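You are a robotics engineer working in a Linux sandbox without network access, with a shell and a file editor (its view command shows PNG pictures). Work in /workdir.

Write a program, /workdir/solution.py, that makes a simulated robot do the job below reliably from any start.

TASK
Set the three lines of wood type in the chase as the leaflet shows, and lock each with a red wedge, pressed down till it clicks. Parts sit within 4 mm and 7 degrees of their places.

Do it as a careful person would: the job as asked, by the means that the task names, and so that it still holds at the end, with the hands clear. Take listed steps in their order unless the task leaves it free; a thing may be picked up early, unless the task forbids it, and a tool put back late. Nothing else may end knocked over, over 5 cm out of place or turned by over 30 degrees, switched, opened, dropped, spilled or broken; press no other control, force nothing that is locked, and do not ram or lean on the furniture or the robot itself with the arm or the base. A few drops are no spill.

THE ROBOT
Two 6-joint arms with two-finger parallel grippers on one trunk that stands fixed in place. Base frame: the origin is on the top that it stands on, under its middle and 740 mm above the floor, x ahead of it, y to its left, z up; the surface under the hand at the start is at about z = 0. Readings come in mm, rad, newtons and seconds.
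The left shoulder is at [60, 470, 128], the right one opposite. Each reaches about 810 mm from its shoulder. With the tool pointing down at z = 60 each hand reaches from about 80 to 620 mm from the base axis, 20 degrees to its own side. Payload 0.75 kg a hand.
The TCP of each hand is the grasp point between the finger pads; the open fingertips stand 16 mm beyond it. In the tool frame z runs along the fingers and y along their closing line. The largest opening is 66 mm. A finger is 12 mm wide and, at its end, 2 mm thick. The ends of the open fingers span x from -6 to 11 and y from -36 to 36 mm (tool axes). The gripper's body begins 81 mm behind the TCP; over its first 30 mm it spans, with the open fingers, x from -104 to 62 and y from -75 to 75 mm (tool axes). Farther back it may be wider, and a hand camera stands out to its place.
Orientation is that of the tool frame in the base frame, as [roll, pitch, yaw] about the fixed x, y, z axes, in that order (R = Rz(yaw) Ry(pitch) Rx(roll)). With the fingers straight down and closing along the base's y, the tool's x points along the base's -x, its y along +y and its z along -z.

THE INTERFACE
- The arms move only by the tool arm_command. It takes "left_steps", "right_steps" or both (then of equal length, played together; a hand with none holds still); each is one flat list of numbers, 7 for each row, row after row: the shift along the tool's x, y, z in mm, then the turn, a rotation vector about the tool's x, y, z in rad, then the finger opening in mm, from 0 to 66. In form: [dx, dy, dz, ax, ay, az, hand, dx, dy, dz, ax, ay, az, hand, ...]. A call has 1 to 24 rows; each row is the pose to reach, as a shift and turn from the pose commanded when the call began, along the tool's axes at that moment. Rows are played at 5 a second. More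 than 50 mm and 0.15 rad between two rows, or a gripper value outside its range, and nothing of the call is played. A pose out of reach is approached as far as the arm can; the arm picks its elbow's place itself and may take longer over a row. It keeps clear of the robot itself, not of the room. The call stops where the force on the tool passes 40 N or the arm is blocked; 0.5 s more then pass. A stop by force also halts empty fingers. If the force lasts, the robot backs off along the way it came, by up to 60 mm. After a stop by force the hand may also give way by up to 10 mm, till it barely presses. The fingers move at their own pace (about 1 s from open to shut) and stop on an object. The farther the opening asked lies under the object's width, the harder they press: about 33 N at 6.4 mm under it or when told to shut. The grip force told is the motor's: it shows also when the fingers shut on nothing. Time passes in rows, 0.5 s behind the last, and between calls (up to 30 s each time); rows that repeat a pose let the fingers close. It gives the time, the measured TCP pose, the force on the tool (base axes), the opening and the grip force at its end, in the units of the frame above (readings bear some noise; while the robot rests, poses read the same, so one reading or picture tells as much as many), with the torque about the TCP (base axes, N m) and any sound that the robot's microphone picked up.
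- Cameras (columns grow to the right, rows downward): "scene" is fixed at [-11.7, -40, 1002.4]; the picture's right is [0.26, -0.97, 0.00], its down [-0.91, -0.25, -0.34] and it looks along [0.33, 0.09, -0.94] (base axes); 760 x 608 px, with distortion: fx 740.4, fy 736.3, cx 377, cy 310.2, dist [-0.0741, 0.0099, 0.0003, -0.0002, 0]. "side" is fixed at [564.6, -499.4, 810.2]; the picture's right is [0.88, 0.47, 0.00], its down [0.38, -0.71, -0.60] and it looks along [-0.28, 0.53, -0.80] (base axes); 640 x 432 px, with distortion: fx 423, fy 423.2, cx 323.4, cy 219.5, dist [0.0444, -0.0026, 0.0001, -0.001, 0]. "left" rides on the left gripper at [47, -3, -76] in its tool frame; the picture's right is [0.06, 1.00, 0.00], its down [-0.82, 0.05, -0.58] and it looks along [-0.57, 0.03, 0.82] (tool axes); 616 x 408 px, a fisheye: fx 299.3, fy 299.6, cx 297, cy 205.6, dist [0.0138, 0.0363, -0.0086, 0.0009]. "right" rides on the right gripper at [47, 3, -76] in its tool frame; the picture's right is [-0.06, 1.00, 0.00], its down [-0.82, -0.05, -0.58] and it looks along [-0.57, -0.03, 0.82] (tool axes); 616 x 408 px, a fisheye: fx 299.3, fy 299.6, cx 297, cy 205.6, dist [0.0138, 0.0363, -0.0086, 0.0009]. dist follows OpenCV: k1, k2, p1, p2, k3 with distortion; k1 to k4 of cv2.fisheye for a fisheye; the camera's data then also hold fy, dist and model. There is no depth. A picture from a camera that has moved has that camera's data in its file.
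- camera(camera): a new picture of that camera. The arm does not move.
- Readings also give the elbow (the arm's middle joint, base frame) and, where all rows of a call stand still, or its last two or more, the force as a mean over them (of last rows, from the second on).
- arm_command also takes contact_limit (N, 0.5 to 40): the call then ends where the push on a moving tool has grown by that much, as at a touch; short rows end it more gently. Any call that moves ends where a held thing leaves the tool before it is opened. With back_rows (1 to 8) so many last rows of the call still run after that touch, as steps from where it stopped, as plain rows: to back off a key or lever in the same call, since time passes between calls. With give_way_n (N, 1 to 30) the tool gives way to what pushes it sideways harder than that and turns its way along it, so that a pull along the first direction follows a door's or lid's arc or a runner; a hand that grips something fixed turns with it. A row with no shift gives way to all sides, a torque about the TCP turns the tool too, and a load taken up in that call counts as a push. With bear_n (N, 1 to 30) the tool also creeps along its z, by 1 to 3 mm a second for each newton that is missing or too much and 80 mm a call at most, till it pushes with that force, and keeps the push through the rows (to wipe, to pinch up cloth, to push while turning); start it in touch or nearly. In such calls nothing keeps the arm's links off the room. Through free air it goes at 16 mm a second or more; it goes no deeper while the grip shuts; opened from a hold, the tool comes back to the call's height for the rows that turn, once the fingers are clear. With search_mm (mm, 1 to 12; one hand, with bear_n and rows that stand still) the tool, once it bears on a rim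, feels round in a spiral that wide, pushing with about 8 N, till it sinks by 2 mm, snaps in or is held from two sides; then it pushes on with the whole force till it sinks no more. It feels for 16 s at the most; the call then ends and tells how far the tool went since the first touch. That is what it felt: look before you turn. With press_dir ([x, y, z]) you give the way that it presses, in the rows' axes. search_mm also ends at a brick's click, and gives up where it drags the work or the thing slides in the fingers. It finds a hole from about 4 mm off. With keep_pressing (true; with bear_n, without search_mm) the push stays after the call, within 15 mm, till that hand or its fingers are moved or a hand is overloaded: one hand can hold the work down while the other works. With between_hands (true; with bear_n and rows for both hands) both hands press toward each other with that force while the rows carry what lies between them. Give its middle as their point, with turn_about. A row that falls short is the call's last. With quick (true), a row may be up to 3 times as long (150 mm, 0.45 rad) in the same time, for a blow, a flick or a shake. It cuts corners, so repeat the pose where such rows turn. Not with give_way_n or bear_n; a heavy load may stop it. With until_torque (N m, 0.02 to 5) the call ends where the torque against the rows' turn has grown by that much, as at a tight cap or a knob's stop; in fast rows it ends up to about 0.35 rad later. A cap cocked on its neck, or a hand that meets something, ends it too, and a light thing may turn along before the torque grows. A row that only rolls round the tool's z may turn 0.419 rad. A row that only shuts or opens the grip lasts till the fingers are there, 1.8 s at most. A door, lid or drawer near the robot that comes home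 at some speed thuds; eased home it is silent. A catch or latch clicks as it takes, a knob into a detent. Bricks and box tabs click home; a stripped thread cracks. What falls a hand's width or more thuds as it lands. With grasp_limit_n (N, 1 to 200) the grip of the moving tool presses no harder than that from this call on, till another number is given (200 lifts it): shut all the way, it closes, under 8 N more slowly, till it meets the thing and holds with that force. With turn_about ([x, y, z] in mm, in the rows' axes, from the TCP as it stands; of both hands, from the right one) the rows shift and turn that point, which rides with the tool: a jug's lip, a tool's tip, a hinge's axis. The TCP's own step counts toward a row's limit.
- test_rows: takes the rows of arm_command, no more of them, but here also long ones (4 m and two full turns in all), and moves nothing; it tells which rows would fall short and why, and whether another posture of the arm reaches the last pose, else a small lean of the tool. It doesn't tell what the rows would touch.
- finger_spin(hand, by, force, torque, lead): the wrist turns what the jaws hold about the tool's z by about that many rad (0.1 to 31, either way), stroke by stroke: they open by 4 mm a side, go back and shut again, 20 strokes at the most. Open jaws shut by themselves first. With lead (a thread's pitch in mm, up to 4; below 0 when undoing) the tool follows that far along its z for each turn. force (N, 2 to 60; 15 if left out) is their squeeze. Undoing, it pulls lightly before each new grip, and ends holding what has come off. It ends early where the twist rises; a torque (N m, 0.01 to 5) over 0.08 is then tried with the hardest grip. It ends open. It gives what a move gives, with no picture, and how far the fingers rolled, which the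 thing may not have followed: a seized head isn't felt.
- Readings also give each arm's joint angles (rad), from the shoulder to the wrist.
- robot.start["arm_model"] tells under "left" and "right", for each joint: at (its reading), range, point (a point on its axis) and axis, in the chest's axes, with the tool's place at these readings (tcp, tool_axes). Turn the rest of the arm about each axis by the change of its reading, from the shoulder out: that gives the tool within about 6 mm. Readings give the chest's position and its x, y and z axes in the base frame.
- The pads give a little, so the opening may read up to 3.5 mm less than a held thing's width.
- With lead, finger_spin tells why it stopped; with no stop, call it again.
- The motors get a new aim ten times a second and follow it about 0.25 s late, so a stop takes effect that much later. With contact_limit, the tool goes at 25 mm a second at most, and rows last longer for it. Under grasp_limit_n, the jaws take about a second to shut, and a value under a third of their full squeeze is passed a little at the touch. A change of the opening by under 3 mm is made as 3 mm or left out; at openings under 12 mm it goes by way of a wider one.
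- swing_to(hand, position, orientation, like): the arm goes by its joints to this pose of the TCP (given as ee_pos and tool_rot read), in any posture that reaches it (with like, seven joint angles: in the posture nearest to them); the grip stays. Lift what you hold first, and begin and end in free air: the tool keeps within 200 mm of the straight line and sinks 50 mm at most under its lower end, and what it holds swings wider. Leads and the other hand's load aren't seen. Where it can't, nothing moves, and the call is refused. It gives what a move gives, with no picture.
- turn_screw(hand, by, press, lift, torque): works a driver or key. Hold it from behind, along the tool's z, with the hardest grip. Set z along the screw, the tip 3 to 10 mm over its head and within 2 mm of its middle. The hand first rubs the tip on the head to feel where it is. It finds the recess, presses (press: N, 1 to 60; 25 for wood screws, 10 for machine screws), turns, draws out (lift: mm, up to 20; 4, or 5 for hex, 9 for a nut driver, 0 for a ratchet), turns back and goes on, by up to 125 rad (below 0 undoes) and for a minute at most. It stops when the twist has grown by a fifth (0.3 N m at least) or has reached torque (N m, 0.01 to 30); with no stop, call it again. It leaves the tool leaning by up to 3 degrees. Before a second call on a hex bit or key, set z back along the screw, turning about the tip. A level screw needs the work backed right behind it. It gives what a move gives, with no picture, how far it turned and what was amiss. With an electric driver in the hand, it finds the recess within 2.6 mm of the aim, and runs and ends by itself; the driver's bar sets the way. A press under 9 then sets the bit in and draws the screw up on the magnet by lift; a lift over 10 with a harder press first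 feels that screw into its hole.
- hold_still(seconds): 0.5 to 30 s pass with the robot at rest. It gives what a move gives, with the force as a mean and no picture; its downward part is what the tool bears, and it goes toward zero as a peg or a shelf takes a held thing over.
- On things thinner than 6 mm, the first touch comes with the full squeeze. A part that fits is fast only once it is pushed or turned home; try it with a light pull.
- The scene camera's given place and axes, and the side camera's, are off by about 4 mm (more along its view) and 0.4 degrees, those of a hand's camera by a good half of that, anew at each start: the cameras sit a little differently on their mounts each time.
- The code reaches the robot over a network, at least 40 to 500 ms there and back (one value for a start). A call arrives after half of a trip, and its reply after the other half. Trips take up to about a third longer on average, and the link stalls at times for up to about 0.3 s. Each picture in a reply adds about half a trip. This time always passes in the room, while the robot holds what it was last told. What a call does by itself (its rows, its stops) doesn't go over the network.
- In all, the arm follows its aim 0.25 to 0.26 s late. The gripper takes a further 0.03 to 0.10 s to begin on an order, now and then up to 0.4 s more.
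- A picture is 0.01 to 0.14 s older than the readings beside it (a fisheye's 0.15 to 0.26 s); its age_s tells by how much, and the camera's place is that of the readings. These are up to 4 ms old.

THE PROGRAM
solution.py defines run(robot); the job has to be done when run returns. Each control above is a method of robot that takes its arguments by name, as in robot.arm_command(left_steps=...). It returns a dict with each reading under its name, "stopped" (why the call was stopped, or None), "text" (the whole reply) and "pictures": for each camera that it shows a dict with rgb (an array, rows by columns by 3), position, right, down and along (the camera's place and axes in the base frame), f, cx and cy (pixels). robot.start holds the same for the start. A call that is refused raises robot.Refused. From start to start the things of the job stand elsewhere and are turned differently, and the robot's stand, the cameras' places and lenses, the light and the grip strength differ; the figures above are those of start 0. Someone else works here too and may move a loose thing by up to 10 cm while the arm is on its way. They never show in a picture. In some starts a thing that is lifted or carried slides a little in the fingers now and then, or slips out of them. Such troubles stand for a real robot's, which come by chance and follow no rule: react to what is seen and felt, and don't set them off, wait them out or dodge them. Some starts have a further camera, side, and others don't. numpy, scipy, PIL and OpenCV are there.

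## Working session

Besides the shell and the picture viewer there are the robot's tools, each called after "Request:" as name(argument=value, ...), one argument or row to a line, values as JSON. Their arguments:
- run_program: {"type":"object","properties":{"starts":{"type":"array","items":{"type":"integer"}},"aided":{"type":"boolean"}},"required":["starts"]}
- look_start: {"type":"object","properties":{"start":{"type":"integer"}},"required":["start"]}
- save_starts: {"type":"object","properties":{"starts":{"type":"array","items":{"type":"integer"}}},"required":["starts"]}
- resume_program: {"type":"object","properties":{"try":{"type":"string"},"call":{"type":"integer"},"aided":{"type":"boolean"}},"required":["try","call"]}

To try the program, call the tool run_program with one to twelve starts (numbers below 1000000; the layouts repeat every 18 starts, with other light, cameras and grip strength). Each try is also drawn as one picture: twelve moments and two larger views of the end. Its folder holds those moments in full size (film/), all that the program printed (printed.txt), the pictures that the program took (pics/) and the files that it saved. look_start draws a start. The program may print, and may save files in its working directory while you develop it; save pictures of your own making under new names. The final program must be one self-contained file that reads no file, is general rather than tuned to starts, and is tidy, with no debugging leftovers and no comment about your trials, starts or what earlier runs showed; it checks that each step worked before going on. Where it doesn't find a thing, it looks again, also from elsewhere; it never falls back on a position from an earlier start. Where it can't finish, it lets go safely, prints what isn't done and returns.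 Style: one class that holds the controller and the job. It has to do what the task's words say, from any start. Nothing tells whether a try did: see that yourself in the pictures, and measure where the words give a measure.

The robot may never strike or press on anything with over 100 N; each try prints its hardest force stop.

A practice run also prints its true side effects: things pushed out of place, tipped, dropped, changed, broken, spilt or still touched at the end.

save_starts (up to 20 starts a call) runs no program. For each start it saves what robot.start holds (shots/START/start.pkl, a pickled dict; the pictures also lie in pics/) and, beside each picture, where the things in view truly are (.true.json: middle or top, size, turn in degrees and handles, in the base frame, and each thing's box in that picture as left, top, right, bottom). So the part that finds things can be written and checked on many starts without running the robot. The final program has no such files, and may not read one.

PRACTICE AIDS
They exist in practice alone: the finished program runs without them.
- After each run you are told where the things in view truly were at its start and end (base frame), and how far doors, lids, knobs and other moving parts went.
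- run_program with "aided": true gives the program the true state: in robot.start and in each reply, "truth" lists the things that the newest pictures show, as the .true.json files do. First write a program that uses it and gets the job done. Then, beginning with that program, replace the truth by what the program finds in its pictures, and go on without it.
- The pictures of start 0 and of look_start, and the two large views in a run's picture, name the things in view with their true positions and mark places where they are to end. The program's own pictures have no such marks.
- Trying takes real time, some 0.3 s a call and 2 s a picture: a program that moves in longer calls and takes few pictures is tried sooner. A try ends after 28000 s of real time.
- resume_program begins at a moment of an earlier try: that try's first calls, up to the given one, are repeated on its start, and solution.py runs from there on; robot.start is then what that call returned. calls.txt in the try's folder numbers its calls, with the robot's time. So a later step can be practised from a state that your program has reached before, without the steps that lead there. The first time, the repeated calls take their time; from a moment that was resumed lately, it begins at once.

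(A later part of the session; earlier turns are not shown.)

Request:
run_program(
  starts=[3,2],
  aided=true,
)

```text
start 3: the program ran to its end; ended at 699 s after 308 calls; force stops 0; side effects: none; picture: runs/007_start3/film.png
truly, at the start (base frame, mm): type chase middle [393.0, -68.0, 7.0], turned -86.0 degrees; letter t block middle [434.0, -298.0, 18.0], turned -97.0 degrees; letter e block middle [437.0, 279.0, 18.0], turned -90.0 degrees; letter a block middle [410.0, -252.0, 18.0], turned 8.0 degrees; letter r block middle [392.0, 275.0, 18.0], turned 137.0 degrees; leaf ornament middle [288.0, 279.0, 18.0], turned -5.0 degrees; flower ornament middle [289.0, -269.0, 18.0], turned -56.0 degrees; letter g block middle [461.0, 229.0, 18.0], turned 132.0 degrees; letter l block middle [301.0, 229.0, 18.0], turned -119.0 degrees; letter u block middle [307.0, -424.0, 18.0], turned 30.0 degrees; letter e block middle [404.0, -462.0, 12.0], turned 92.0 degrees; letter c block middle [347.0, -354.0, 18.0], turned -83.0 degrees; letter r block middle [425.0, -354.0, 18.0], turned 178.0 degrees; letter e block middle [337.0, 100.0, 18.0], turned -153.0 degrees; letter a block middle [283.0, 172.0, 18.0], turned -82.0 degrees; letter t block middle [455.0, 182.0, 18.0], turned 99.0 degrees
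truly, at the end (base frame, mm): type chase middle [393.0, -68.0, 7.0], turned -86.0 degrees; letter t block middle [446.0, -129.0, 17.0], turned -86.0 degrees; letter e block middle [437.0, 279.0, 18.0], turned -90.0 degrees; letter a block middle [443.0, -85.0, 17.0], turned -86.0 degrees; letter r block middle [392.0, 275.0, 18.0], turned 137.0 degrees; leaf ornament middle [440.0, -28.0, 17.0], turned -86.0 degrees; flower ornament middle [396.0, -120.0, 17.0], turned 94.0 degrees; letter g block middle [207.0, 3.0, 12.0], turned 0.0 degrees; letter l block middle [301.0, 229.0, 18.0], turned -119.0 degrees; letter u block middle [307.0, -424.0, 18.0], turned 30.0 degrees; letter e block middle [404.0, -462.0, 12.0], turned 92.0 degrees; letter c block middle [347.0, -354.0, 18.0], turned -83.0 degrees; letter r block middle [442.0, -62.0, 17.0], turned -86.0 degrees; letter e block middle [337.0, 100.0, 18.0], turned -154.0 degrees; letter a block middle [283.0, 172.0, 18.0], turned -82.0 degrees; letter t block middle [455.0, 182.0, 18.0], turned 99.0 degrees
 0.  -0.1] 
[296 670s]     travel r [ 394. -331.  180.] err [-1.1  1.1 -2.6]
[297 670s]     look r  wC miss: dtool [-0.2  0.3  0.2  0.   0.2  0. ] 
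[298 675s]     travel r [ 314. -331.  180.] err [1.1 0.1 0.2]
[299 675s]     look r  PEC miss: dtool [-0.6  0.1 -0.4  0.1 -0.   0.2] 
[300 678s]     travel r [ 234. -329.  180.] err [-0.6  0.5 -1.1]
[301 678s]     look r  PEUC miss: dtool [-0.9  0.4 -0.5  0.   0.2  0.1] 
[302 682s]     travel r [ 154. -329.  180.] err [-0.   0.2  0.2]
[303 682s]     look r  UC miss: dtool [-0.8  0.4 -0.1 -0.1  0.   0.2] 
[303 682s] map flower[-0.7  0.8 -2.2  0. ]14 P@[ 361. -240.   11.]22L wedge@[ 457. -224.   10.]19 A[-0.1  0.6 -2.2  0.1]24 T[-0.1  0.4 -1.9  0.1]16 E[-0.3 -2.7 -5.4 -1. ]9 R[ 0.2 -0.4 -2.2 -0.1]18 E@[ 446. -106.   14.]16 U[-1.  -1.3 -5.9 -0. ]9L C[-0.6 -1.1 -5.4 -0.6]16L wedge@[293. 109.  10.]4 leaf[ 0.1 -1.  -1.8 -0.1]14 A[-0.4  0.8 -0.7  0.4]4L E[-0.1  0.2 -0.6  0.4]4L wedge@[384. 170.  13.]9 R[-0.1  1.5 -0.6 -0.2]4L L[-0.3  1.  -0.5 -0.4]5L E[ 0.8  1.3 -0.5  0.7]4L F@[359. 222.  18.]2L T[ 0.5  1.2 -0.5 -0.9]3L G[ 1.1  1.  -3.6  1.1]3
[303 682s]   pick right G [210.   5.   8.] up 1.0 lean 0
[305 689s]     travel r [207.   5.  58.] err [0.5 0.4 3.7]
[306 689s]     look r  G miss: dtool [-0.7 -0.5  0.1 -0.   0.2  0.1] 
[306 689s]    forget G [208.   5.   8.]
[306 689s]    XX pick the G is not where it was
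[306 689s]    XX fill the G of line 2 could not be set: the G is not where it was
Stopped: the G of line 2 could not be set: the G is not where it was
[308 699s]     travel r [ 200. -430.  250.] err [ 0.2 -0.6 -2.2]
Not done: the G of line 2.
Not done: the L of line 2.
Not done: the U of line 2.
Not done: the E of line 2.
Not done: the C of line 3.
Not done: the R of line 3.
Not done: the E of line 3.
Not done: the A of line 3.
Not done: the T of line 3.
Not done: the E of line 3.
Not done: the wedge of line 1.
Not done: the wedge of line 2.
Not done: the wedge of line 3.
[308 699s] map flower[-0.7  0.8 -2.2  0. ]14 P@[ 361. -240.   11.]22L wedge@[ 457. -224.   10.]19 A[-0.1  0.6 -2.2  0.1]24 T[-0.1  0.4 -1.9  0.1]16 E[-0.3 -2.7 -5.4 -1. ]9 R[ 0.2 -0.4 -2.2 -0.1]18 E@[ 446. -106.   14.]16 U[-1.  -1.3 -5.9 -0. ]9L C[-0.6 -1.1 -5.4 -0.6]16L wedge@[293. 109.  10.]4 leaf[ 0.1 -1.  -1.8 -0.1]14 A[-0.3  0.8 -0.7  0.4]4L E[-0.   0.2 -0.6  0.4]4L wedge@[384. 170.  13.]9 R[-0.1  1.5 -0.6 -0.2]4L L[-0.3  1.  -0.5 -0.4]5L E[ 0.9  1.3 -0.5  0.7]4L F@[359. 222.  18.]2L T[ 0.6  1.2 -0.5 -0.9]3L
[308 699s] END done 6 cpu 94

start 2: the program ran to its end; ended at 455 s after 223 calls; force stops 0; side effects: none; picture: runs/007_start2/film.png
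truly, at the start (base frame, mm): type chase middle [311.0, 33.0, 7.0], turned 94.0 degrees; letter t block middle [421.0, -188.0, 18.0], turned -94.0 degrees; letter e block middle [422.0, 380.0, 18.0], turned -172.0 degrees; letter a block middle [319.0, -307.0, 18.0], turned -87.0 degrees; letter r block middle [368.0, 370.0, 18.0], turned -138.0 degrees; leaf ornament middle [288.0, 380.0, 18.0], turned -5.0 degrees; flower ornament middle [368.0, -222.0, 18.0], turned 66.0 degrees; letter g block middle [369.0, 202.0, 18.0], turned -162.0 degrees; letter l block middle [281.0, 265.0, 18.0], turned -90.0 degrees; letter u block middle [416.0, -129.0, 18.0], turned -90.0 degrees; letter e block middle [378.0, -287.0, 18.0], turned -53.0 degrees; letter c block middle [427.0, -298.0, 18.0], turned -81.0 degrees; letter r block middle [271.0, -136.0, 18.0], turned -83.0 degrees; letter e block middle [226.0, 159.0, 12.0], turned -116.0 degrees; letter a block middle [458.0, 260.0, 18.0], turned -47.0 degrees; letter t block middle [369.0, 271.0, 18.0], turned -88.0 degrees
truly, at the end (base frame, mm): type chase middle [311.0, 33.0, 7.0], turned 94.0 degrees; letter t block middle [421.0, -188.0, 18.0], turned -94.0 degrees; letter e block middle [422.0, 380.0, 18.0], turned -172.0 degrees; letter a block middle [261.0, 49.0, 17.0], turned 94.0 degrees; letter r block middle [368.0, 370.0, 18.0], turned -138.0 degrees; leaf ornament middle [264.0, -9.0, 17.0], turned 94.0 degrees; flower ornament middle [307.0, 86.0, 17.0], turned -87.0 degrees; letter g block middle [309.0, 53.0, 17.0], turned 93.0 degrees; letter l block middle [281.0, 265.0, 18.0], turned -90.0 degrees; letter u block middle [416.0, -129.0, 18.0], turned -90.0 degrees; letter e block middle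 [378.0, -287.0, 18.0], turned -53.0 degrees; letter c block middle [427.0, -298.0, 18.0], turned -81.0 degrees; letter r block middle [262.0, 27.0, 17.0], turned 95.0 degrees; letter e block middle [258.0, 72.0, 17.0], turned 94.0 degrees; letter a block middle [458.0, 260.0, 18.0], turned -47.0 degrees; letter t block middle [257.0, 94.0, 17.0], turned 94.0 degrees
 17.] up 1.0 lean 0
[201 416s]     travel r [ 200. -430.  250.] err [ 1.2 -2.5 -2.9]
[202 420s]     travel l [373. 204.  58.] err [0.7 1.1 0.1]
[203 420s]     look l chase AG miss:w dtool [-0.4  1.3  0.6 -0.   0.  -0.1] 
[204 423s]     move  err [ 0.1 -0.7  0.3] F [ 1.6 -1.1  3.2] w 41.8
[205 424s]     move  err [-0.5 -0.6 -0.2] F [ 1.8 -2.4  2.3] w 41.8
[206 426s]   held w 29.2 [ 0.8  0.   1.8  0.   0.5 -0. ]
[208 433s]     travel l [312.  47.  64.] err [ 1.6  1.8 -0.1]
[209 433s]     look l chase wfAETG miss: dtool [ 0.4 -1.1  0.5 -0.   0.   0.1] ('hand', array([ 1.2,  0. ,  1.7, -0.6,  1.5,  0.1]))
[210 435s]     move  err [-1.3 -0.6 -0.9] F [-4.5  7.9 -1.7] w 29.2
[211 437s]     move  err [ 0.1 -0.4  0.3] F [ 1.8 -2.2  2.5] w 29.2
[212 437s]     look l chase wfETG miss: dtool [ 1.3 -0.7  0.3  0.1  0.  -0.1] ('hand', array([ 0.4, -0.1,  0.5, -0.3, -0.8,  0.2]))
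[213 438s]     move  err [ 2.3 -1.   0.2] F [ 0.9 -0.6  1.5] w 29.2
[214 440s]     move  err [-0.9  2.6  1.6] F [ 5.3 -8.2 -0.4] w 29.2
[215 441s]     move  err [-1.3 -0.7 -0.2] F [-3.8  7.5  0. ] w 28.8
[216 442s]     move  err [ 0.2 -0.8 -0.8] F [-5.3  7.1 -1. ] w 28.8
[217 443s]     move T err [0.7 0.  2.4] F [ 0.7 -2.  10.7] w 28.8
[218 445s]     move T err [ 0.8 -1.6  3.7] F [  4.6 -10.1  -0.1] w 28.8
[221 449s]     move  err [-0.5  1.2  0.2] F [-1.1  0.7 -3.6] w 37.8
[222 449s]     look l chase wfETG miss: dtool [ 0.8 -0.9  0.4  0.   0.  -0. ] 
[222 449s]   placed G [ 0.   0.2  1.3 -0.4  1.6  0.9] True chase [312.8  34.5] 94.4
Stopped: dev stop
[223 455s]     travel l [200. 430. 250.] err [-0.5  1.2 -3.3]
Not done: the L of line 2.
Not done: the U of line 2.
Not done: the E of line 2.
Not done: the C of line 3.
Not done: the R of line 3.
Not done: the E of line 3.
Not done: the A of line 3.
Not done: the T of line 3.
Not done: the E of line 3.
Not done: the wedge of line 1.
Not done: the wedge of line 2.
Not done: the wedge of line 3.
[223 455s] map wedge@[ 276. -180.   10.]13 R[ 0.4 -0.4 -3.1 -0.8]7 P@[ 344. -134.   15.]3 flower[ 0.5 -1.2 -0.3  0.2]8 E@[ 248. -272.   17.]6L T[-1.5 -0.7 -0.5  0.6]4L U[-0.3 -0.7 -0.7 -0.2]5L A[ 0.2 -0.2 -1.9  0.2]9 E[-1.3 -0.7 -0.5  0.4]5L C[-1.2 -0.8 -0.4  0.4]5L E[ 0.7 -1.2 -2.3 -0.4]14 L[ 0.5 -0.6 -0.8 -0. ]7L leaf[ 0.3  1.7 -1.1 -0.1]7 F@[359. 320.  18.]6L T[ 0.2 -0.9 -1.9 -0.4]23 R[ 0.4 -1.3 -0.6 -0.6]4L A[-0.3 -1.1 -0.5 -0.3]6L G[ 0.4 -0.6 -0.3  1.9]8 wedge@[454. 198.  11.]3 E[ 0.2 -1.1 -0.5  0.5]3L wedge@[299. 200.  10.]2
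[223 455s] END done 7 cpu 46
```

```bash
cd /workdir && ls && wc -l parts/*.py && ls runs
```

```text
__pycache__
chase0.py
chase1.py
devlib.py
ed.py
f0.py
f1.py
fake.py
fr.py
glyph.py
ident.py
ident2.py
kin.py
mk.sh
mont.py
parts
pics
pics.py
plot.py
pnp.py
replay.py
runs
shots
solution.py
src.py
start0
t1.py
t2.py
t3.py
t4.py
tmp
vis.py
w0.py
w1.py
  524 parts/a_head.py
  929 parts/b_class.py
   81 parts/z_dev.py
 1534 total
002_start1
003_start0
004_start1
004_start2
005_start0
005_start3
005_start4
005_start9
006_start3
007_start2
007_start3
```

```bash
cd /workdir && cat parts/a_head.py
```

```text
"""Sets three lines of wood type in a chase and locks each line with a wedge.

One Kalman filter holds the errors of the arms and cameras and the pose of every part. Each picture
updates it from the letter faces, the chase's edges, the wedges' outlines and the fingertips.
Lengths are in mm, angles in rad, and poses are 4 x 4 matrices.
"""
import itertools
from types import SimpleNamespace as Record

import cv2
import numpy as np
from numpy.linalg import inv, norm
from scipy.linalg import block_diag
from scipy.ndimage import gaussian_filter1d
from scipy.optimize import least_squares
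from scipy.spatial.transform import Rotation

X, Y, Z = 0, 1, 2
EYE = np.eye(4)

# The leaflet: each line from the closed end of its channel to the red end.
LINES = (("T", "E", "A", "R", "leaf"), ("flower", "G", "L", "U", "E"), ("C", "R", "E", "A", "T", "E"))
GLYPHS = ("T", "E", "A", "R", "G", "L", "U", "C", "F", "P", "leaf", "flower")
FACE, RELIEF = 10.75, 1.5       # the raised letter: its mean height over the block's middle, and its depth
WEDGE = (15.8, 29.5, 20.6)
WEDGE_TIP, WEDGE_TAPER = 8.1, 6.5

# The chase. Its x axis points from the red end to the closed end.
PITCH, HALF_WIDTH, HALF_LENGTH, FLOOR, WALL, RED_FROM = 49.22, 15.65, 74.45, 3.95, 13.8, -58.8
OUTER, OUTER_TOP, CHAMFER = (86.4, 76.55), 11.5, (2.0, 3.1)
BOARD = 6.0                     # thickness of the boards that the parts lie on
SKYLINE = 30.0                  # height of the tallest part
LEAFLET_FOOT, LEAFLET_SLOPE, LEAFLET_HALF = 500.0, 0.72, 330.0

# The robot.
UPPER_ARM, FOREARM, HAND = 305.94, 300.0, 200.0
JOINT_LOW = np.array([-2.6, -1.45, 0.33, -2.7, 0.35, -2.8])
JOINT_HIGH = np.array([2.6, 1.33, 2.75, 2.7, 2.1, 2.8])
TIP, PAD, WIDE = 16.0, 3.0, 66.0
TIP_CORNERS = np.array([[-2.0, 0, TIP], [8.0, 0, TIP]])
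BODY_LOW, BODY_HIGH = np.array([-104.0, -75, -160]), np.array([62.0, 75, -81])
BODY_CORNERS = np.array(list(itertools.product(*zip(BODY_LOW, BODY_HIGH)))
                        + list(itertools.product((-45, 45), (-45, 45), (-240,))))

# Colour contrasts on which edges are looked for.
BRIGHT_FLOOR, OUTSIDE, RED_FLOOR, RED_PART, NOT_FINGER = range(5)


# ---------------------------------------------------------------------------------------- geometry

def pose(turn, place):
    result = np.eye(4)
    result[:3, :3], result[:3, 3] = turn, place
    return result


def shift(x, y, z):
    return pose(EYE[:3, :3], (x, y, z))


def spin(axis, angle):
    i, j = (axis + 1) % 3, (axis + 2) % 3
    result = np.eye(4)
    result[i, i] = result[j, j] = np.cos(angle)
    result[j, i], result[i, j] = np.sin(angle), -np.sin(angle)
    return result


def flat(x, y, z, yaw):
    return shift(x, y, z) @ spin(Z, yaw)


def nudge(twist):
    """The pose for a shift and a rotation vector."""
    return pose(cv2.Rodrigues(np.array(twist[3:], float))[0], twist[:3])


def twist_of(frame):
    return np.r_[frame[:3, 3], Rotation.from_matrix(frame[:3, :3]).as_rotvec()]


def apply(frame, points):
    return np.asarray(points, float) @ frame[:3, :3].T + frame[:3, 3]


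def adjoint(frame):
    result = np.zeros((6, 6))
    result[:3, :3] = result[3:, 3:] = frame[:3, :3]
    result[:3, 3:] = np.cross(frame[:3, 3], frame[:3, :3].T).T
    return result


def unit(vectors):
    return vectors / (norm(vectors, axis=-1, keepdims=True) + 1e-12)


def raised(frame, height):
    return shift(0, 0, height) @ frame


def heading(frame):
    """The yaw of a part, taken from its y axis, which stays level when the part is rolled over."""
    return np.arctan2(-frame[X, Y], frame[Y, Y])


def size_of(kind):
    return np.array(WEDGE if kind == "wedge" else (22.0 if len(kind) == 1 else 44.0, 30.0, 23.0))


def corners_of(kind):
    if kind != "wedge":
        return np.array(list(itertools.product((-0.5, 0.5), repeat=3))) * size_of(kind)
    thick, long, high = np.array(WEDGE) / 2
    profile = ((thick, high), (thick, WEDGE_TAPER - high), (WEDGE_TIP / 2, -high))
    return np.array([(side * x, y, z) for side in (-1, 1) for y in (-long, long) for x, z in profile])


def underside(kind, frame):
    return apply(frame, corners_of(kind))[:, Z].min()


def resting(kind, frame, level):
    """The pose moved up or down till the part stands on that level."""
    return raised(frame, level - underside(kind, frame))


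# ---------------------------------------------------------------------------------------- the arms

def forward(q):
    """The tool's pose from the shoulder."""
    wrist = spin(Z, q[0]) @ spin(Y, q[1]) @ shift(0, 0, UPPER_ARM) @ spin(Y, q[2]) @ shift(0, 0, FOREARM)
    return wrist @ spin(Z, q[3]) @ spin(Y, q[4]) @ spin(Z, q[5]) @ shift(0, 0, HAND)


def inverse(tool, least_bend=0.0):
    """The joint angles for a pose; one that is too far is approached with the elbow at least_bend."""
    x, y, z = tool[:3, 3] - HAND * tool[:3, Z]
    cosine = (x * x + y * y + z * z - UPPER_ARM ** 2 - FOREARM ** 2) / (2 * UPPER_ARM * FOREARM)
    bend = max(np.arccos(np.clip(cosine, -1, 1)), least_bend)
    swing = np.arctan2(y, x)
    lift = np.arctan2(np.hypot(x, y), z) - np.arctan2(FOREARM * np.sin(bend), UPPER_ARM + FOREARM * np.cos(bend))
    rest = (spin(Z, swing) @ spin(Y, lift + bend)).T @ tool
    return np.array([swing, lift, bend, np.arctan2(rest[1, 2], rest[0, 2]),
                     np.arccos(np.clip(rest[2, 2], -1, 1)), np.arctan2(rest[2, 1], -rest[2, 0])])


def levers(q):
    """How far the upper arm, the forearm and the hand each stand out sideways, in metres."""
    return np.array([UPPER_ARM * np.sin(q[1]), FOREARM * np.sin(q[1] + q[2]),
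                     HAND * np.sin(q[1] + q[2] + q[4]) * np.cos(q[3])]) / 1000


def joint_errors(q):
    """The matrix that maps 6 offsets, 6 gains and 3 sags under gravity to the joints' true errors."""
    sag = np.zeros((6, 3))
    sag[[4, 2, 1], [0, 1, 2]] = np.cumsum(levers(q)[::-1] * (2.9, 15.7, 26.5))
    return np.c_[np.eye(6), np.diag(q - (0, 0.6, 1.1, 0, 1.4, 0)), sag]


def friction(q):
    """Middle and half width of the band in which a joint's command lies without moving the joint."""
    load = levers(q) @ (1, 0.45, 0) - 0.3
    return (np.array([0, -7.5 - 60 * load, 0, 0, 0, 0]) / 1000,
            np.array([3, max(19 + 27 * load, 8), 7, 3, 4, 4]) / 1000)


def hand_depth(points, opening):
    """How deep points in the tool frame lie in the fingers or the gripper's body; below 0 outside."""
    x, y, back = points[:, X], abs(points[:, Y]) - opening / 2, TIP - points[:, Z]
    finger = np.min([back, 100 - back, y, 1.8 + 0.45 * back - y, x + 2 + 0.37 * back, 8 + 0.2 * back - x], axis=0)
    return np.maximum(finger, np.minimum(points - BODY_LOW, BODY_HIGH - points).min(axis=1))


def room_depth(tool):
    """How far the gripper's body reaches into the table, the leaflet, the mast or what lies at the sides."""
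    x, y, z = apply(tool, BODY_CORNERS).T
    table = np.where(abs(y) > 450, 45, BOARD + 6) - z
    leaflet = np.minimum((x - LEAFLET_FOOT - LEAFLET_SLOPE * z) * 0.8, LEAFLET_HALF - abs(y))
    mast = apply(inv(tool), [(0, 0, height) for height in range(0, 420, 30)])
    beside_mast = norm(mast - np.clip(mast, BODY_LOW - (0, 0, 80), BODY_HIGH + (0, 0, 40)), axis=1)
    return max(table.max(), leaflet.max(), 60 - beside_mast.min())


# ---------------------------------------------------------------------------------------- pictures

def make_view(picture):
    image = np.asarray(picture["rgb"], np.float32)
    focal, centre = np.array([picture["f"], picture.get("fy", picture["f"])]), (picture["cx"], picture["cy"])
    axes = Rotation.from_matrix(np.array([picture["right"], picture["down"], picture["along"]]).T)
    view = Record(image=image, grey=image @ np.float32([0.7, 0.3, 0]), focal=focal, centre=np.array(centre),
                  dist=np.array(picture.get("dist", np.zeros(5)), float), fisheye=picture.get("model") == "fisheye",
                  stated=pose(axes.as_matrix(), picture["position"]), blind=np.zeros(image.shape[:2], np.uint8))
    if view.fisheye:
        rows, columns = np.indices(view.blind.shape)
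        view.blind[np.hypot(columns - centre[0], rows - centre[1]) > 1.1 * focal[0]] = 1
    return view


def project(view, frame, points):
    """The pixels of points that are given in a frame whose pose is seen from the camera."""
    points, k = apply(frame, points), view.dist
    if view.fisheye:
        radius = np.hypot(points[..., 0], points[..., 1]) + 1e-9
        angle = np.minimum(np.arctan2(radius, points[..., 2]), 1.5)
        bent = angle * np.polyval([k[3], k[2], k[1], k[0], 1], angle ** 2)
        return points[..., :2] * (bent / radius)[..., None] * view.focal + view.centre
    x, y = points[..., 0] / points[..., 2], points[..., 1] / points[..., 2]
    square = x * x + y * y
    gain = np.polyval([k[4], k[1], k[0], 1], square)
    return np.stack([x * gain + 2 * k[2] * x * y + k[3] * (square + 2 * x * x),
                     y * gain + k[2] * (square + 2 * y * y) + 2 * k[3] * x * y], -1) * view.focal + view.centre


def unproject(view, camera, pixels, height):
    """The points at that height which the pixels show."""
    lens = np.array([[view.focal[0], 0, view.centre[0]], [0, view.focal[1], view.centre[1]], [0, 0, 1]])
    undistort = cv2.fisheye.undistortPoints if view.fisheye else cv2.undistortPoints
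    rays = undistort(np.array(pixels, float).reshape(-1, 1, 2), lens, view.dist)[:, 0]
    rays = np.c_[rays, np.ones(len(rays))] @ camera[:3, :3].T
    return camera[:3, 3] + rays * ((height - camera[Z, 3]) / np.minimum(rays[:, Z], -1e-3))[:, None]


def sample(image, pixels):
    grid = pixels.reshape(len(pixels), -1, 2).astype(np.float32)
    values = cv2.remap(image, grid, None, cv2.INTER_LINEAR, borderMode=cv2.BORDER_REPLICATE)
    return values.reshape(pixels.shape[:-1] + image.shape[2:])


def is_blind(view, pixels):
    grid = pixels.reshape(len(pixels), -1, 2).astype(np.float32)
    return cv2.remap(view.blind, grid, None, cv2.INTER_NEAREST, borderValue=1).reshape(pixels.shape[:-1]) > 0


def raster(width, height, density):
    """Points of a rectangle in the xy plane, row by row, as in a picture taken from above."""
    x, y = np.meshgrid((np.arange(round(width * density)) + 0.5) / density - width / 2,
                       height / 2 - (np.arange(round(height * density)) + 0.5) / density)
    return np.stack([x, y, 0 * x], -1)


def pixels_per_mm(view, frame):
    pixels = project(view, frame, [(0, 0, 0), (1, 0, 0), (0, 1, 0)])
    return np.sqrt(abs(np.linalg.det(pixels[1:] - pixels[0])))


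def contrasts(colours):
    red, green, blue = np.moveaxis(colours, -1, 0)
    total = red + green + blue
    return np.stack([0.3 * green + 0.7 * blue, 1.8 * green - 0.8 * red, red - green,
                     200 * (red - 2 * green + blue) / (total + 20), 40 * np.log(total + 30)])


def find_edges(view, frame, edges, reach):
    """Looks across each model edge for a rise in its contrast. Gives which were found, where, and normals."""
    points, along, rising, contrast = edges[:, :3], edges[:, 3:6], edges[:, 6:9], edges[:, 9].astype(int)
    pixels = project(view, frame, points)
    tangents = unit(project(view, frame, points + along) - pixels)
    normals = tangents[:, ::-1] * (1, -1)
    normals *= np.sign(((project(view, frame, points + rising) - pixels) * normals).sum(1))[:, None]
    steps = np.arange(-reach - 2, reach + 2.1, 0.5)
    across = pixels[:, None] + steps[:, None] * normals[:, None]
    strips = across[:, None] + np.arange(-2, 3)[:, None, None] * tangents[:, None, None]
    rows = np.arange(len(edges))
    profiles = contrasts(sample(view.image, strips).mean(1))[contrast, rows]
    slopes = 2 * gaussian_filter1d(profiles, 1.5, axis=1, order=1)
    best = slopes[:, 4:-4].argmax(1) + 4
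    before, peak, after = (slopes[rows, best + step] for step in (-1, 0, 1))
    offsets = steps[best] + 0.25 * (before - after) / np.minimum(before - 2 * peak + after, -1e-6)
    found = (peak >= before) & (peak >= after) & (peak > 2.5)
    found &= (contrast == NOT_FINGER) | ~is_blind(view, across).any(1)
    return found, pixels + offsets[:, None] * normals, normals


def edge_rows(start, end, count, rising, contrast):
    start, end = np.array(start, float), np.array(end, float)
    return [np.r_[start + (end - start) * share, unit(end - start), rising, contrast]
            for share in (np.arange(count) + 0.5) / count]


def chase_edges(eye):
    """The chase's edges that show from a point in its frame."""
    def rim(axis, at, side, top):
        profile = ((at, FLOOR), (at, top - CHAMFER[1]), (at + side * CHAMFER[0], top))
        return min(profile, key=lambda p: side * (p[0] - eye[axis]) / (eye[Z] - p[1]))

    rows = []
    for line, side in itertools.product((-1, 0, 1), (-1, 1)):
        middle = line * PITCH
        y, z = rim(Y, middle + side * HALF_WIDTH, side, OUTER_TOP if line == side else WALL)
        rows += edge_rows((-55, y, z), (68, y, z), 20, (0, -side, 0), BRIGHT_FLOOR)
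        x, z = rim(X, side * HALF_LENGTH, side, OUTER_TOP)
        rows += edge_rows((x, middle - 10, z), (x, middle + 10, z), 6, (-side, 0, 0),
                          BRIGHT_FLOOR if side > 0 else RED_FLOOR)
        rows += edge_rows((RED_FROM, middle, FLOOR), (RED_FROM, middle + side * 10, FLOOR), 3, (1, 0, 0), BRIGHT_FLOOR)
    for side in (-1, 1):
        x, y = side * np.array(OUTER)
        z = 0 if side * eye[Y] > OUTER[Y] else OUTER_TOP
        rows += edge_rows((-82, y, z), (82, y, z), 21, (0, side, 0), OUTSIDE)
        z = 0 if side * eye[X] > OUTER[X] else OUTER_TOP
        rows += edge_rows((x, -72, z), (x, 72, z), 21, (side, 0, 0), OUTSIDE)
    return np.array(rows)


def finger_edges(opening):
    rows = []
    for side in (-1, 1):
        def at(x, y, z):
            return x, side * (opening / 2 + y), z
        rows += edge_rows(at(-0.5, -0.05, TIP), at(6.5, -0.05, TIP), 4, (0, -side, 0), NOT_FINGER)
        rows += edge_rows(at(-2.7, 0.17, 13.8), at(-15.09, 3.63, -20), 8, (0, -side, 0), NOT_FINGER)
        rows += edge_rows(at(8.2, 2.33, 14.8), at(11.9, 10.7, -4), 8, (1, 0, 0), NOT_FINGER)
    return np.array(rows)


def mask_fingers(view, tool, opening):
    outline = np.array([(8, 0, TIP), (8, 1.8, TIP), (18, 24.5, -35), (20, 140, -35), (-90, 140, -70),
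                        (-90, 14, -70), (-33, 8.5, -70), (-2, 0, TIP), (8, 0, TIP)]) + (0, opening / 2, 0)
    outline = np.concatenate([np.linspace(a, b, 8) for a, b in zip(outline, outline[1:])])
    mask = np.zeros_like(view.blind)
    for side in (-1, 1):
        cv2.fillPoly(mask, [project(view, tool, outline * (1, side, 1)).round().astype(np.int32)], 1)
    view.blind |= cv2.dilate(mask, np.ones((5, 5), np.uint8))


def silhouette(view, frame, corners):
    """The corners that bound a convex part in the picture, in turn, and their pixels."""
    pixels = project(view, frame, corners)
    order = cv2.convexHull(pixels.astype(np.float32), returnPoints=False)[:, 0]
    return corners[order], pixels[order]


def wedge_edges(view, frame):
    corners, pixels = silhouette(view, frame, corners_of("wedge"))
    rows = []
    for i in range(len(corners)):
        start, end = corners[i - 1], corners[i]
        length = norm(pixels[i] - pixels[i - 1])
        if length > 8:
            trim = (end - start) * 2 / length
            rows += edge_rows(start + trim, end - trim, int(length / 6), -unit(start + end), RED_PART)
    return np.array(rows).reshape(-1, 10)


def red_outlines(view):
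    """The outlines of the red patches in a picture, without the pixels next to the fingers or the border."""
    colours = cv2.GaussianBlur(view.image, (0, 0), 0.7)
    red, green, blue = np.moveaxis(colours, -1, 0)
    core = (red > 1.9 * green) & (red > 45) & (green - blue < 0.15 * red)
    mask = ((contrasts(colours)[RED_PART] > 32) & (view.blind == 0)).astype(np.uint8)
    mask = cv2.morphologyEx(mask, cv2.MORPH_OPEN, np.ones((3, 3), np.uint8))
    near_blind = cv2.dilate(view.blind, np.ones((5, 5), np.uint8), borderValue=1) > 0
    outlines = []
    for contour in cv2.findContours(mask, cv2.RETR_EXTERNAL, cv2.CHAIN_APPROX_NONE)[0]:
        inside = cv2.drawContours(np.zeros_like(mask), [contour], 0, 1, -1) > 0
        pixels = contour[:, 0]
        free = ~near_blind[pixels[:, 1], pixels[:, 0]]
        if inside.sum() > 60 and core[inside].mean() > 0.4 and free.mean() > 0.8:
            outlines.append(Record(pixels=pixels[free][::2].astype(float), area=inside.sum(),
                                   middle=np.argwhere(inside).mean(0)[::-1]))
    return outlines


def outline_misfit(view, frame, pixels):
    """How far each pixel lies outside the silhouette of a wedge."""
    hull = silhouette(view, frame, corners_of("wedge"))[1]
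    normals = unit(hull - np.roll(hull, 1, 0))[:, ::-1] * (1, -1)
    return ((pixels[:, None] - hull) * normals).sum(2).max(1) + 0.5


def fit_wedge(sightings, middle, yaw):
    """Tries each way that a wedge can rest against its outlines. Gives misfit and pose, the best first."""
    def misfit(values, rest):
        frame = flat(*values[:4]) @ rest
        slips = values[4:].reshape(-1, 2)
        parts = [outline_misfit(view, inv(camera) @ frame, pixels + slip)
                 for (view, camera, pixels), slip in zip(sightings, slips)]
        return np.concatenate(parts + [slips.ravel(), [(values[2] - BOARD / 2) / 2]])

    fits = []
    for turn, roll in ((0, 0), (0, 1), (2, 1), (0, 2), (1, 0), (1, 1), (3, 1)):
        rest = resting("wedge", spin(Y, roll * np.pi / 2), 0)
        start = np.r_[middle[:2], BOARD / 2, yaw + turn * np.pi / 2, np.zeros(2 * len(sightings))]
        fit = least_squares(misfit, start, args=(rest,), loss="soft_l1", x_scale="jac", max_nfev=10)
        fits.append((fit.cost / len(fit.fun), flat(*fit.x[:4]) @ rest))
    return sorted(fits, key=lambda fit: fit[0])


def draw_glyph(kind, density=8):
    """The raised face of a block, seen from above and so mirrored, as 1 on 0."""
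    def arc(x, y, rx, ry, start, end):
        angles = np.radians(np.linspace(start, end, 24))
        return list(zip(x + rx * np.cos(angles), y + ry * np.sin(angles)))

    def fill(points, value=1):
        pixels = np.array(points) * (density, -density) + np.array(image.shape[::-1]) / 2 - 0.5
        cv2.fillPoly(image, [(pixels * 16).round().astype(np.int32)], value, 8, 4)

    def stroke(points, width, value=1):
        points = np.array(points, float)
        side = unit(np.gradient(points, axis=0))[:, ::-1] * (width / 2, -width / 2)
        fill(np.r_[points + side, (points - side)[::-1]], value)

    image = np.zeros((30 * density, int(size_of(kind)[X]) * density), np.uint8)
    stem, bar = [(6, -12), (6, 12)], [(-5.5, 0), (8, 0)]
    head, foot = [(-8, 10), (8, 10)], [(-8, -10), (8, -10)]
    bowl = [(8, 10)] + arc(-0.5, 4.5, 5.5, 5.5, 90, 270) + [(8, -1)]
    letters = {"T": [head, [(0, -12), (0, 12)]], "E": [stem, head, bar, foot], "F": [stem, head, bar],
               "L": [stem, foot], "P": [stem, bowl], "R": [stem, bowl, [(-0.5, -1), (-6, -12)]],
               "A": [[(-6, -12), (-0.5, 12)], [(6, -12), (0.5, 12)], [(-4, -4.5), (4, -4.5)]],
               "U": [[(-6, 12)] + arc(0, -4, 6, 6, 180, 360) + [(6, 12)]], "C": [arc(0, 0, 6, 10, 145, -145)],
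               "G": [arc(0, 0, 6, 10, 145, -175), [(-8, -1.5), (0, -1.5)]]}
    if kind == "leaf":
        share = np.linspace(0, 0.999, 40)
        rim = np.c_[33 * share - 19.3, 10.2 * np.sin(np.pi * share ** 1.15) ** 0.72]
        fill(np.r_[rim, rim[::-1] * (1, -1)])
        stroke([(13, 0), (19, 0)], 2)
        stroke([(-13.5, 0), (10.5, 0)], 1, 0)
    elif kind == "flower":
        for x in (-10, 10):
            for angle in np.arange(6) * np.pi / 3:
                fill(arc(x + 5.6 * np.sin(angle), 5.6 * np.cos(angle), 3.3, 3.3, 0, 360))
            fill(arc(x, 0, 5, 5, 0, 360))
            fill(arc(x, 0, 2.4, 2.4, 0, 360), 0)
    else:
        for points in letters[kind]:
            stroke(points, 4.2)
    return image.astype(np.float32)


def glyph_template(kind, density, blur, parallax=(0, 0)):
    """How dark a face looks; parallax is how far its top seems shifted, which bares the letter's walls."""
    face = FACES[kind]
    layers = [cv2.warpAffine(face, np.float32([[1, 0, 8 * share * parallax[X]], [0, 1, -8 * share * parallax[Y]]]),
                             face.shape[::-1]) for share in (1, 0, -1)]
    dark = 1.3 * np.max(layers, axis=0) - 0.3 * layers[0]
    return cv2.resize(cv2.GaussianBlur(dark, (0, 0), 8 * blur), None, fx=density / 8, fy=density / 8,
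                      interpolation=cv2.INTER_AREA)


FACES = {kind: draw_glyph(kind) for kind in GLYPHS}
COARSE_FACES = {kind: -glyph_template(kind, 1, 0.7)[1:-1, 1:-1] for kind in GLYPHS}


def search_glyphs(view, face, kinds, reach, angles):
    """Matches the faces of these kinds round a pose. Gives score, kind and pose of each, the best first."""
    span = int(max(size_of(kind)[X] for kind in kinds))
    grid = raster(span - 2 + 2 * reach, 28 + 2 * reach, 1)
    best = {kind: (-1.0, kind, face) for kind in kinds}
    for angle in angles:
        turned = face @ spin(Z, angle)
        patch = np.log(sample(view.grey, project(view, turned, grid)) + 8)
        for kind in kinds:
            trim = (span - int(size_of(kind)[X])) // 2
            scores = cv2.matchTemplate(patch[:, trim:patch.shape[1] - trim], COARSE_FACES[kind], cv2.TM_CCOEFF_NORMED)
            _, score, _, (column, row) = cv2.minMaxLoc(scores)
            if score > best[kind][0]:
                best[kind] = score, kind, turned @ shift(column - reach, reach - row, 0)
    return sorted(best.values(), key=lambda match: -match[0])


def align_glyph(view, face, kind):
    """Warps a face onto the picture. Gives the score, four marks on it, their pixels and their weights."""
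    width = size_of(kind)[X]
    grid = raster(width, 30, 2)
    eye, scale = inv(face)[:3, 3], pixels_per_mm(view, face)
    parallax = -RELIEF / 2 * eye[:2] / eye[Z]
    used = (abs(grid[..., :2] + parallax) < (width / 2 - 1, 14)).all(-1)
    template = glyph_template(kind, 2, np.hypot(1 / scale, 0.3), parallax)
    dy, dx = np.gradient(template, -0.5, 0.5)
    dxx, dyy = np.gradient(dx, 0.5, axis=1)[used], np.gradient(dy, -0.5, axis=0)[used]
    grid, ink, dx, dy = grid[used], template[used], dx[used], dy[used]
    x, y = grid[:, X], grid[:, Y]
    warps = np.c_[dx, dx * x, dx * y, dy, dy * x, dy * y]
    lighting = np.c_[ink, 0 * x + 1, x, y, ink * x, ink * y, dxx, dyy]
    basis = np.c_[warps, lighting]
    solver = inv(basis.T @ basis + np.diag(np.r_[0, 20, 20, 0, 20, 20, np.zeros(8)])) @ basis.T
    warped = face.copy()
    for _ in range(7):
        seen = sample(view.grey, project(view, warped, grid))
        weights = solver @ seen
        step = np.clip(weights[:6] / max(-weights[6], 1), *np.outer((-1, 1), (1.5, 0.08, 0.08) * 2)).reshape(2, 3)
        warped[:, [3, X, Y]] += warped[:, :2] @ step
    stretch = np.linalg.svd((inv(face) @ warped)[:2, :2], compute_uv=False)
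    score = -np.corrcoef(seen, ink)[0, 1] if abs(stretch - 1).max() < 0.22 and seen.std() > 1 else 0.0
    marks = np.array([(8.0, 0, 0), (-8, 0, 0), (0, 8, 0), (0, -8, 0)])
    pixels = project(view, warped, marks)
    to_plane = inv(np.c_[pixels[0] - pixels[1], pixels[2] - pixels[3]] / 16)
    to_warp = np.einsum("im,ak->aimk", np.linalg.pinv(np.c_[np.ones(4), marks[:, :2]]), to_plane).reshape(6, 8)
    noise = np.std(seen - basis @ weights) / max(-weights[6], 1) * np.hypot(5, 6 / scale) + 0.05
    spread = noise ** 2 * (solver @ solver.T)[:6, :6] + np.diag(np.square((0.05, 0.008, 0.006, 0.05, 0.006, 0.008)))
    return Record(score=score, points=marks + (0, 0, FACE), pixels=pixels,
                  weights=inv(np.linalg.cholesky(spread)) @ to_warp)


def dark_spots(view, plane, width):
    """Places in a plane where something dark lies on wood."""
    grid = raster(width, width, 0.5)
    pixels = project(view, plane, grid)
    colours = sample(view.image, pixels)
    ground = cv2.morphologyEx(colours, cv2.MORPH_CLOSE, np.ones((11, 11), np.uint8))
    wood = (colours[..., 0] > 1.05 * colours[..., 1]) & (colours[..., 0] > 1.25 * colours[..., 2])
    dark = (colours[..., 0] < 0.65 * ground[..., 0]) & ~is_blind(view, pixels)
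    ink, around = (cv2.GaussianBlur(mask.astype(np.float32), (0, 0), 3) for mask in (dark, wood & ~dark))
    peaks = (ink == cv2.dilate(ink, np.ones((7, 7), np.uint8))) & (ink > 0.18) & (around > 0.06)
    return grid[peaks][np.argsort(-ink[peaks])]


def search_chase(view, plane, reach, angles):
    """Matches the chase's pattern of red and brown round a pose. Gives the score and the pose."""
    x, y, _ = np.moveaxis(raster(168, 148, 0.25), -1, 0)
    channel = abs((y + PITCH / 2) % PITCH - PITCH / 2) < HALF_WIDTH
    inside = (abs(x) < HALF_LENGTH) & (abs(y) < PITCH + HALF_WIDTH)
    pattern = cv2.GaussianBlur(np.float32(inside * np.where(channel, x < RED_FROM, 0.45)), (0, 0), 0.7)
    red, green, blue = np.moveaxis(cv2.GaussianBlur(view.image, (0, 0), 1.5), -1, 0)
    redness = (red - green) / (red + green + blue + 30) * (view.blind == 0)
    grid, best = raster(168 + 2 * reach, 148 + 2 * reach, 0.25), (-1.0, plane)
    for angle in angles:
        turned = plane @ spin(Z, angle)
        scores = cv2.matchTemplate(sample(redness, project(view, turned, grid)), pattern, cv2.TM_CCOEFF_NORMED)
        _, score, _, (column, row) = cv2.minMaxLoc(scores)
        if score > best[0]:
            best = score, turned @ shift(4 * column - reach, reach - 4 * row, 0)
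    return best
```

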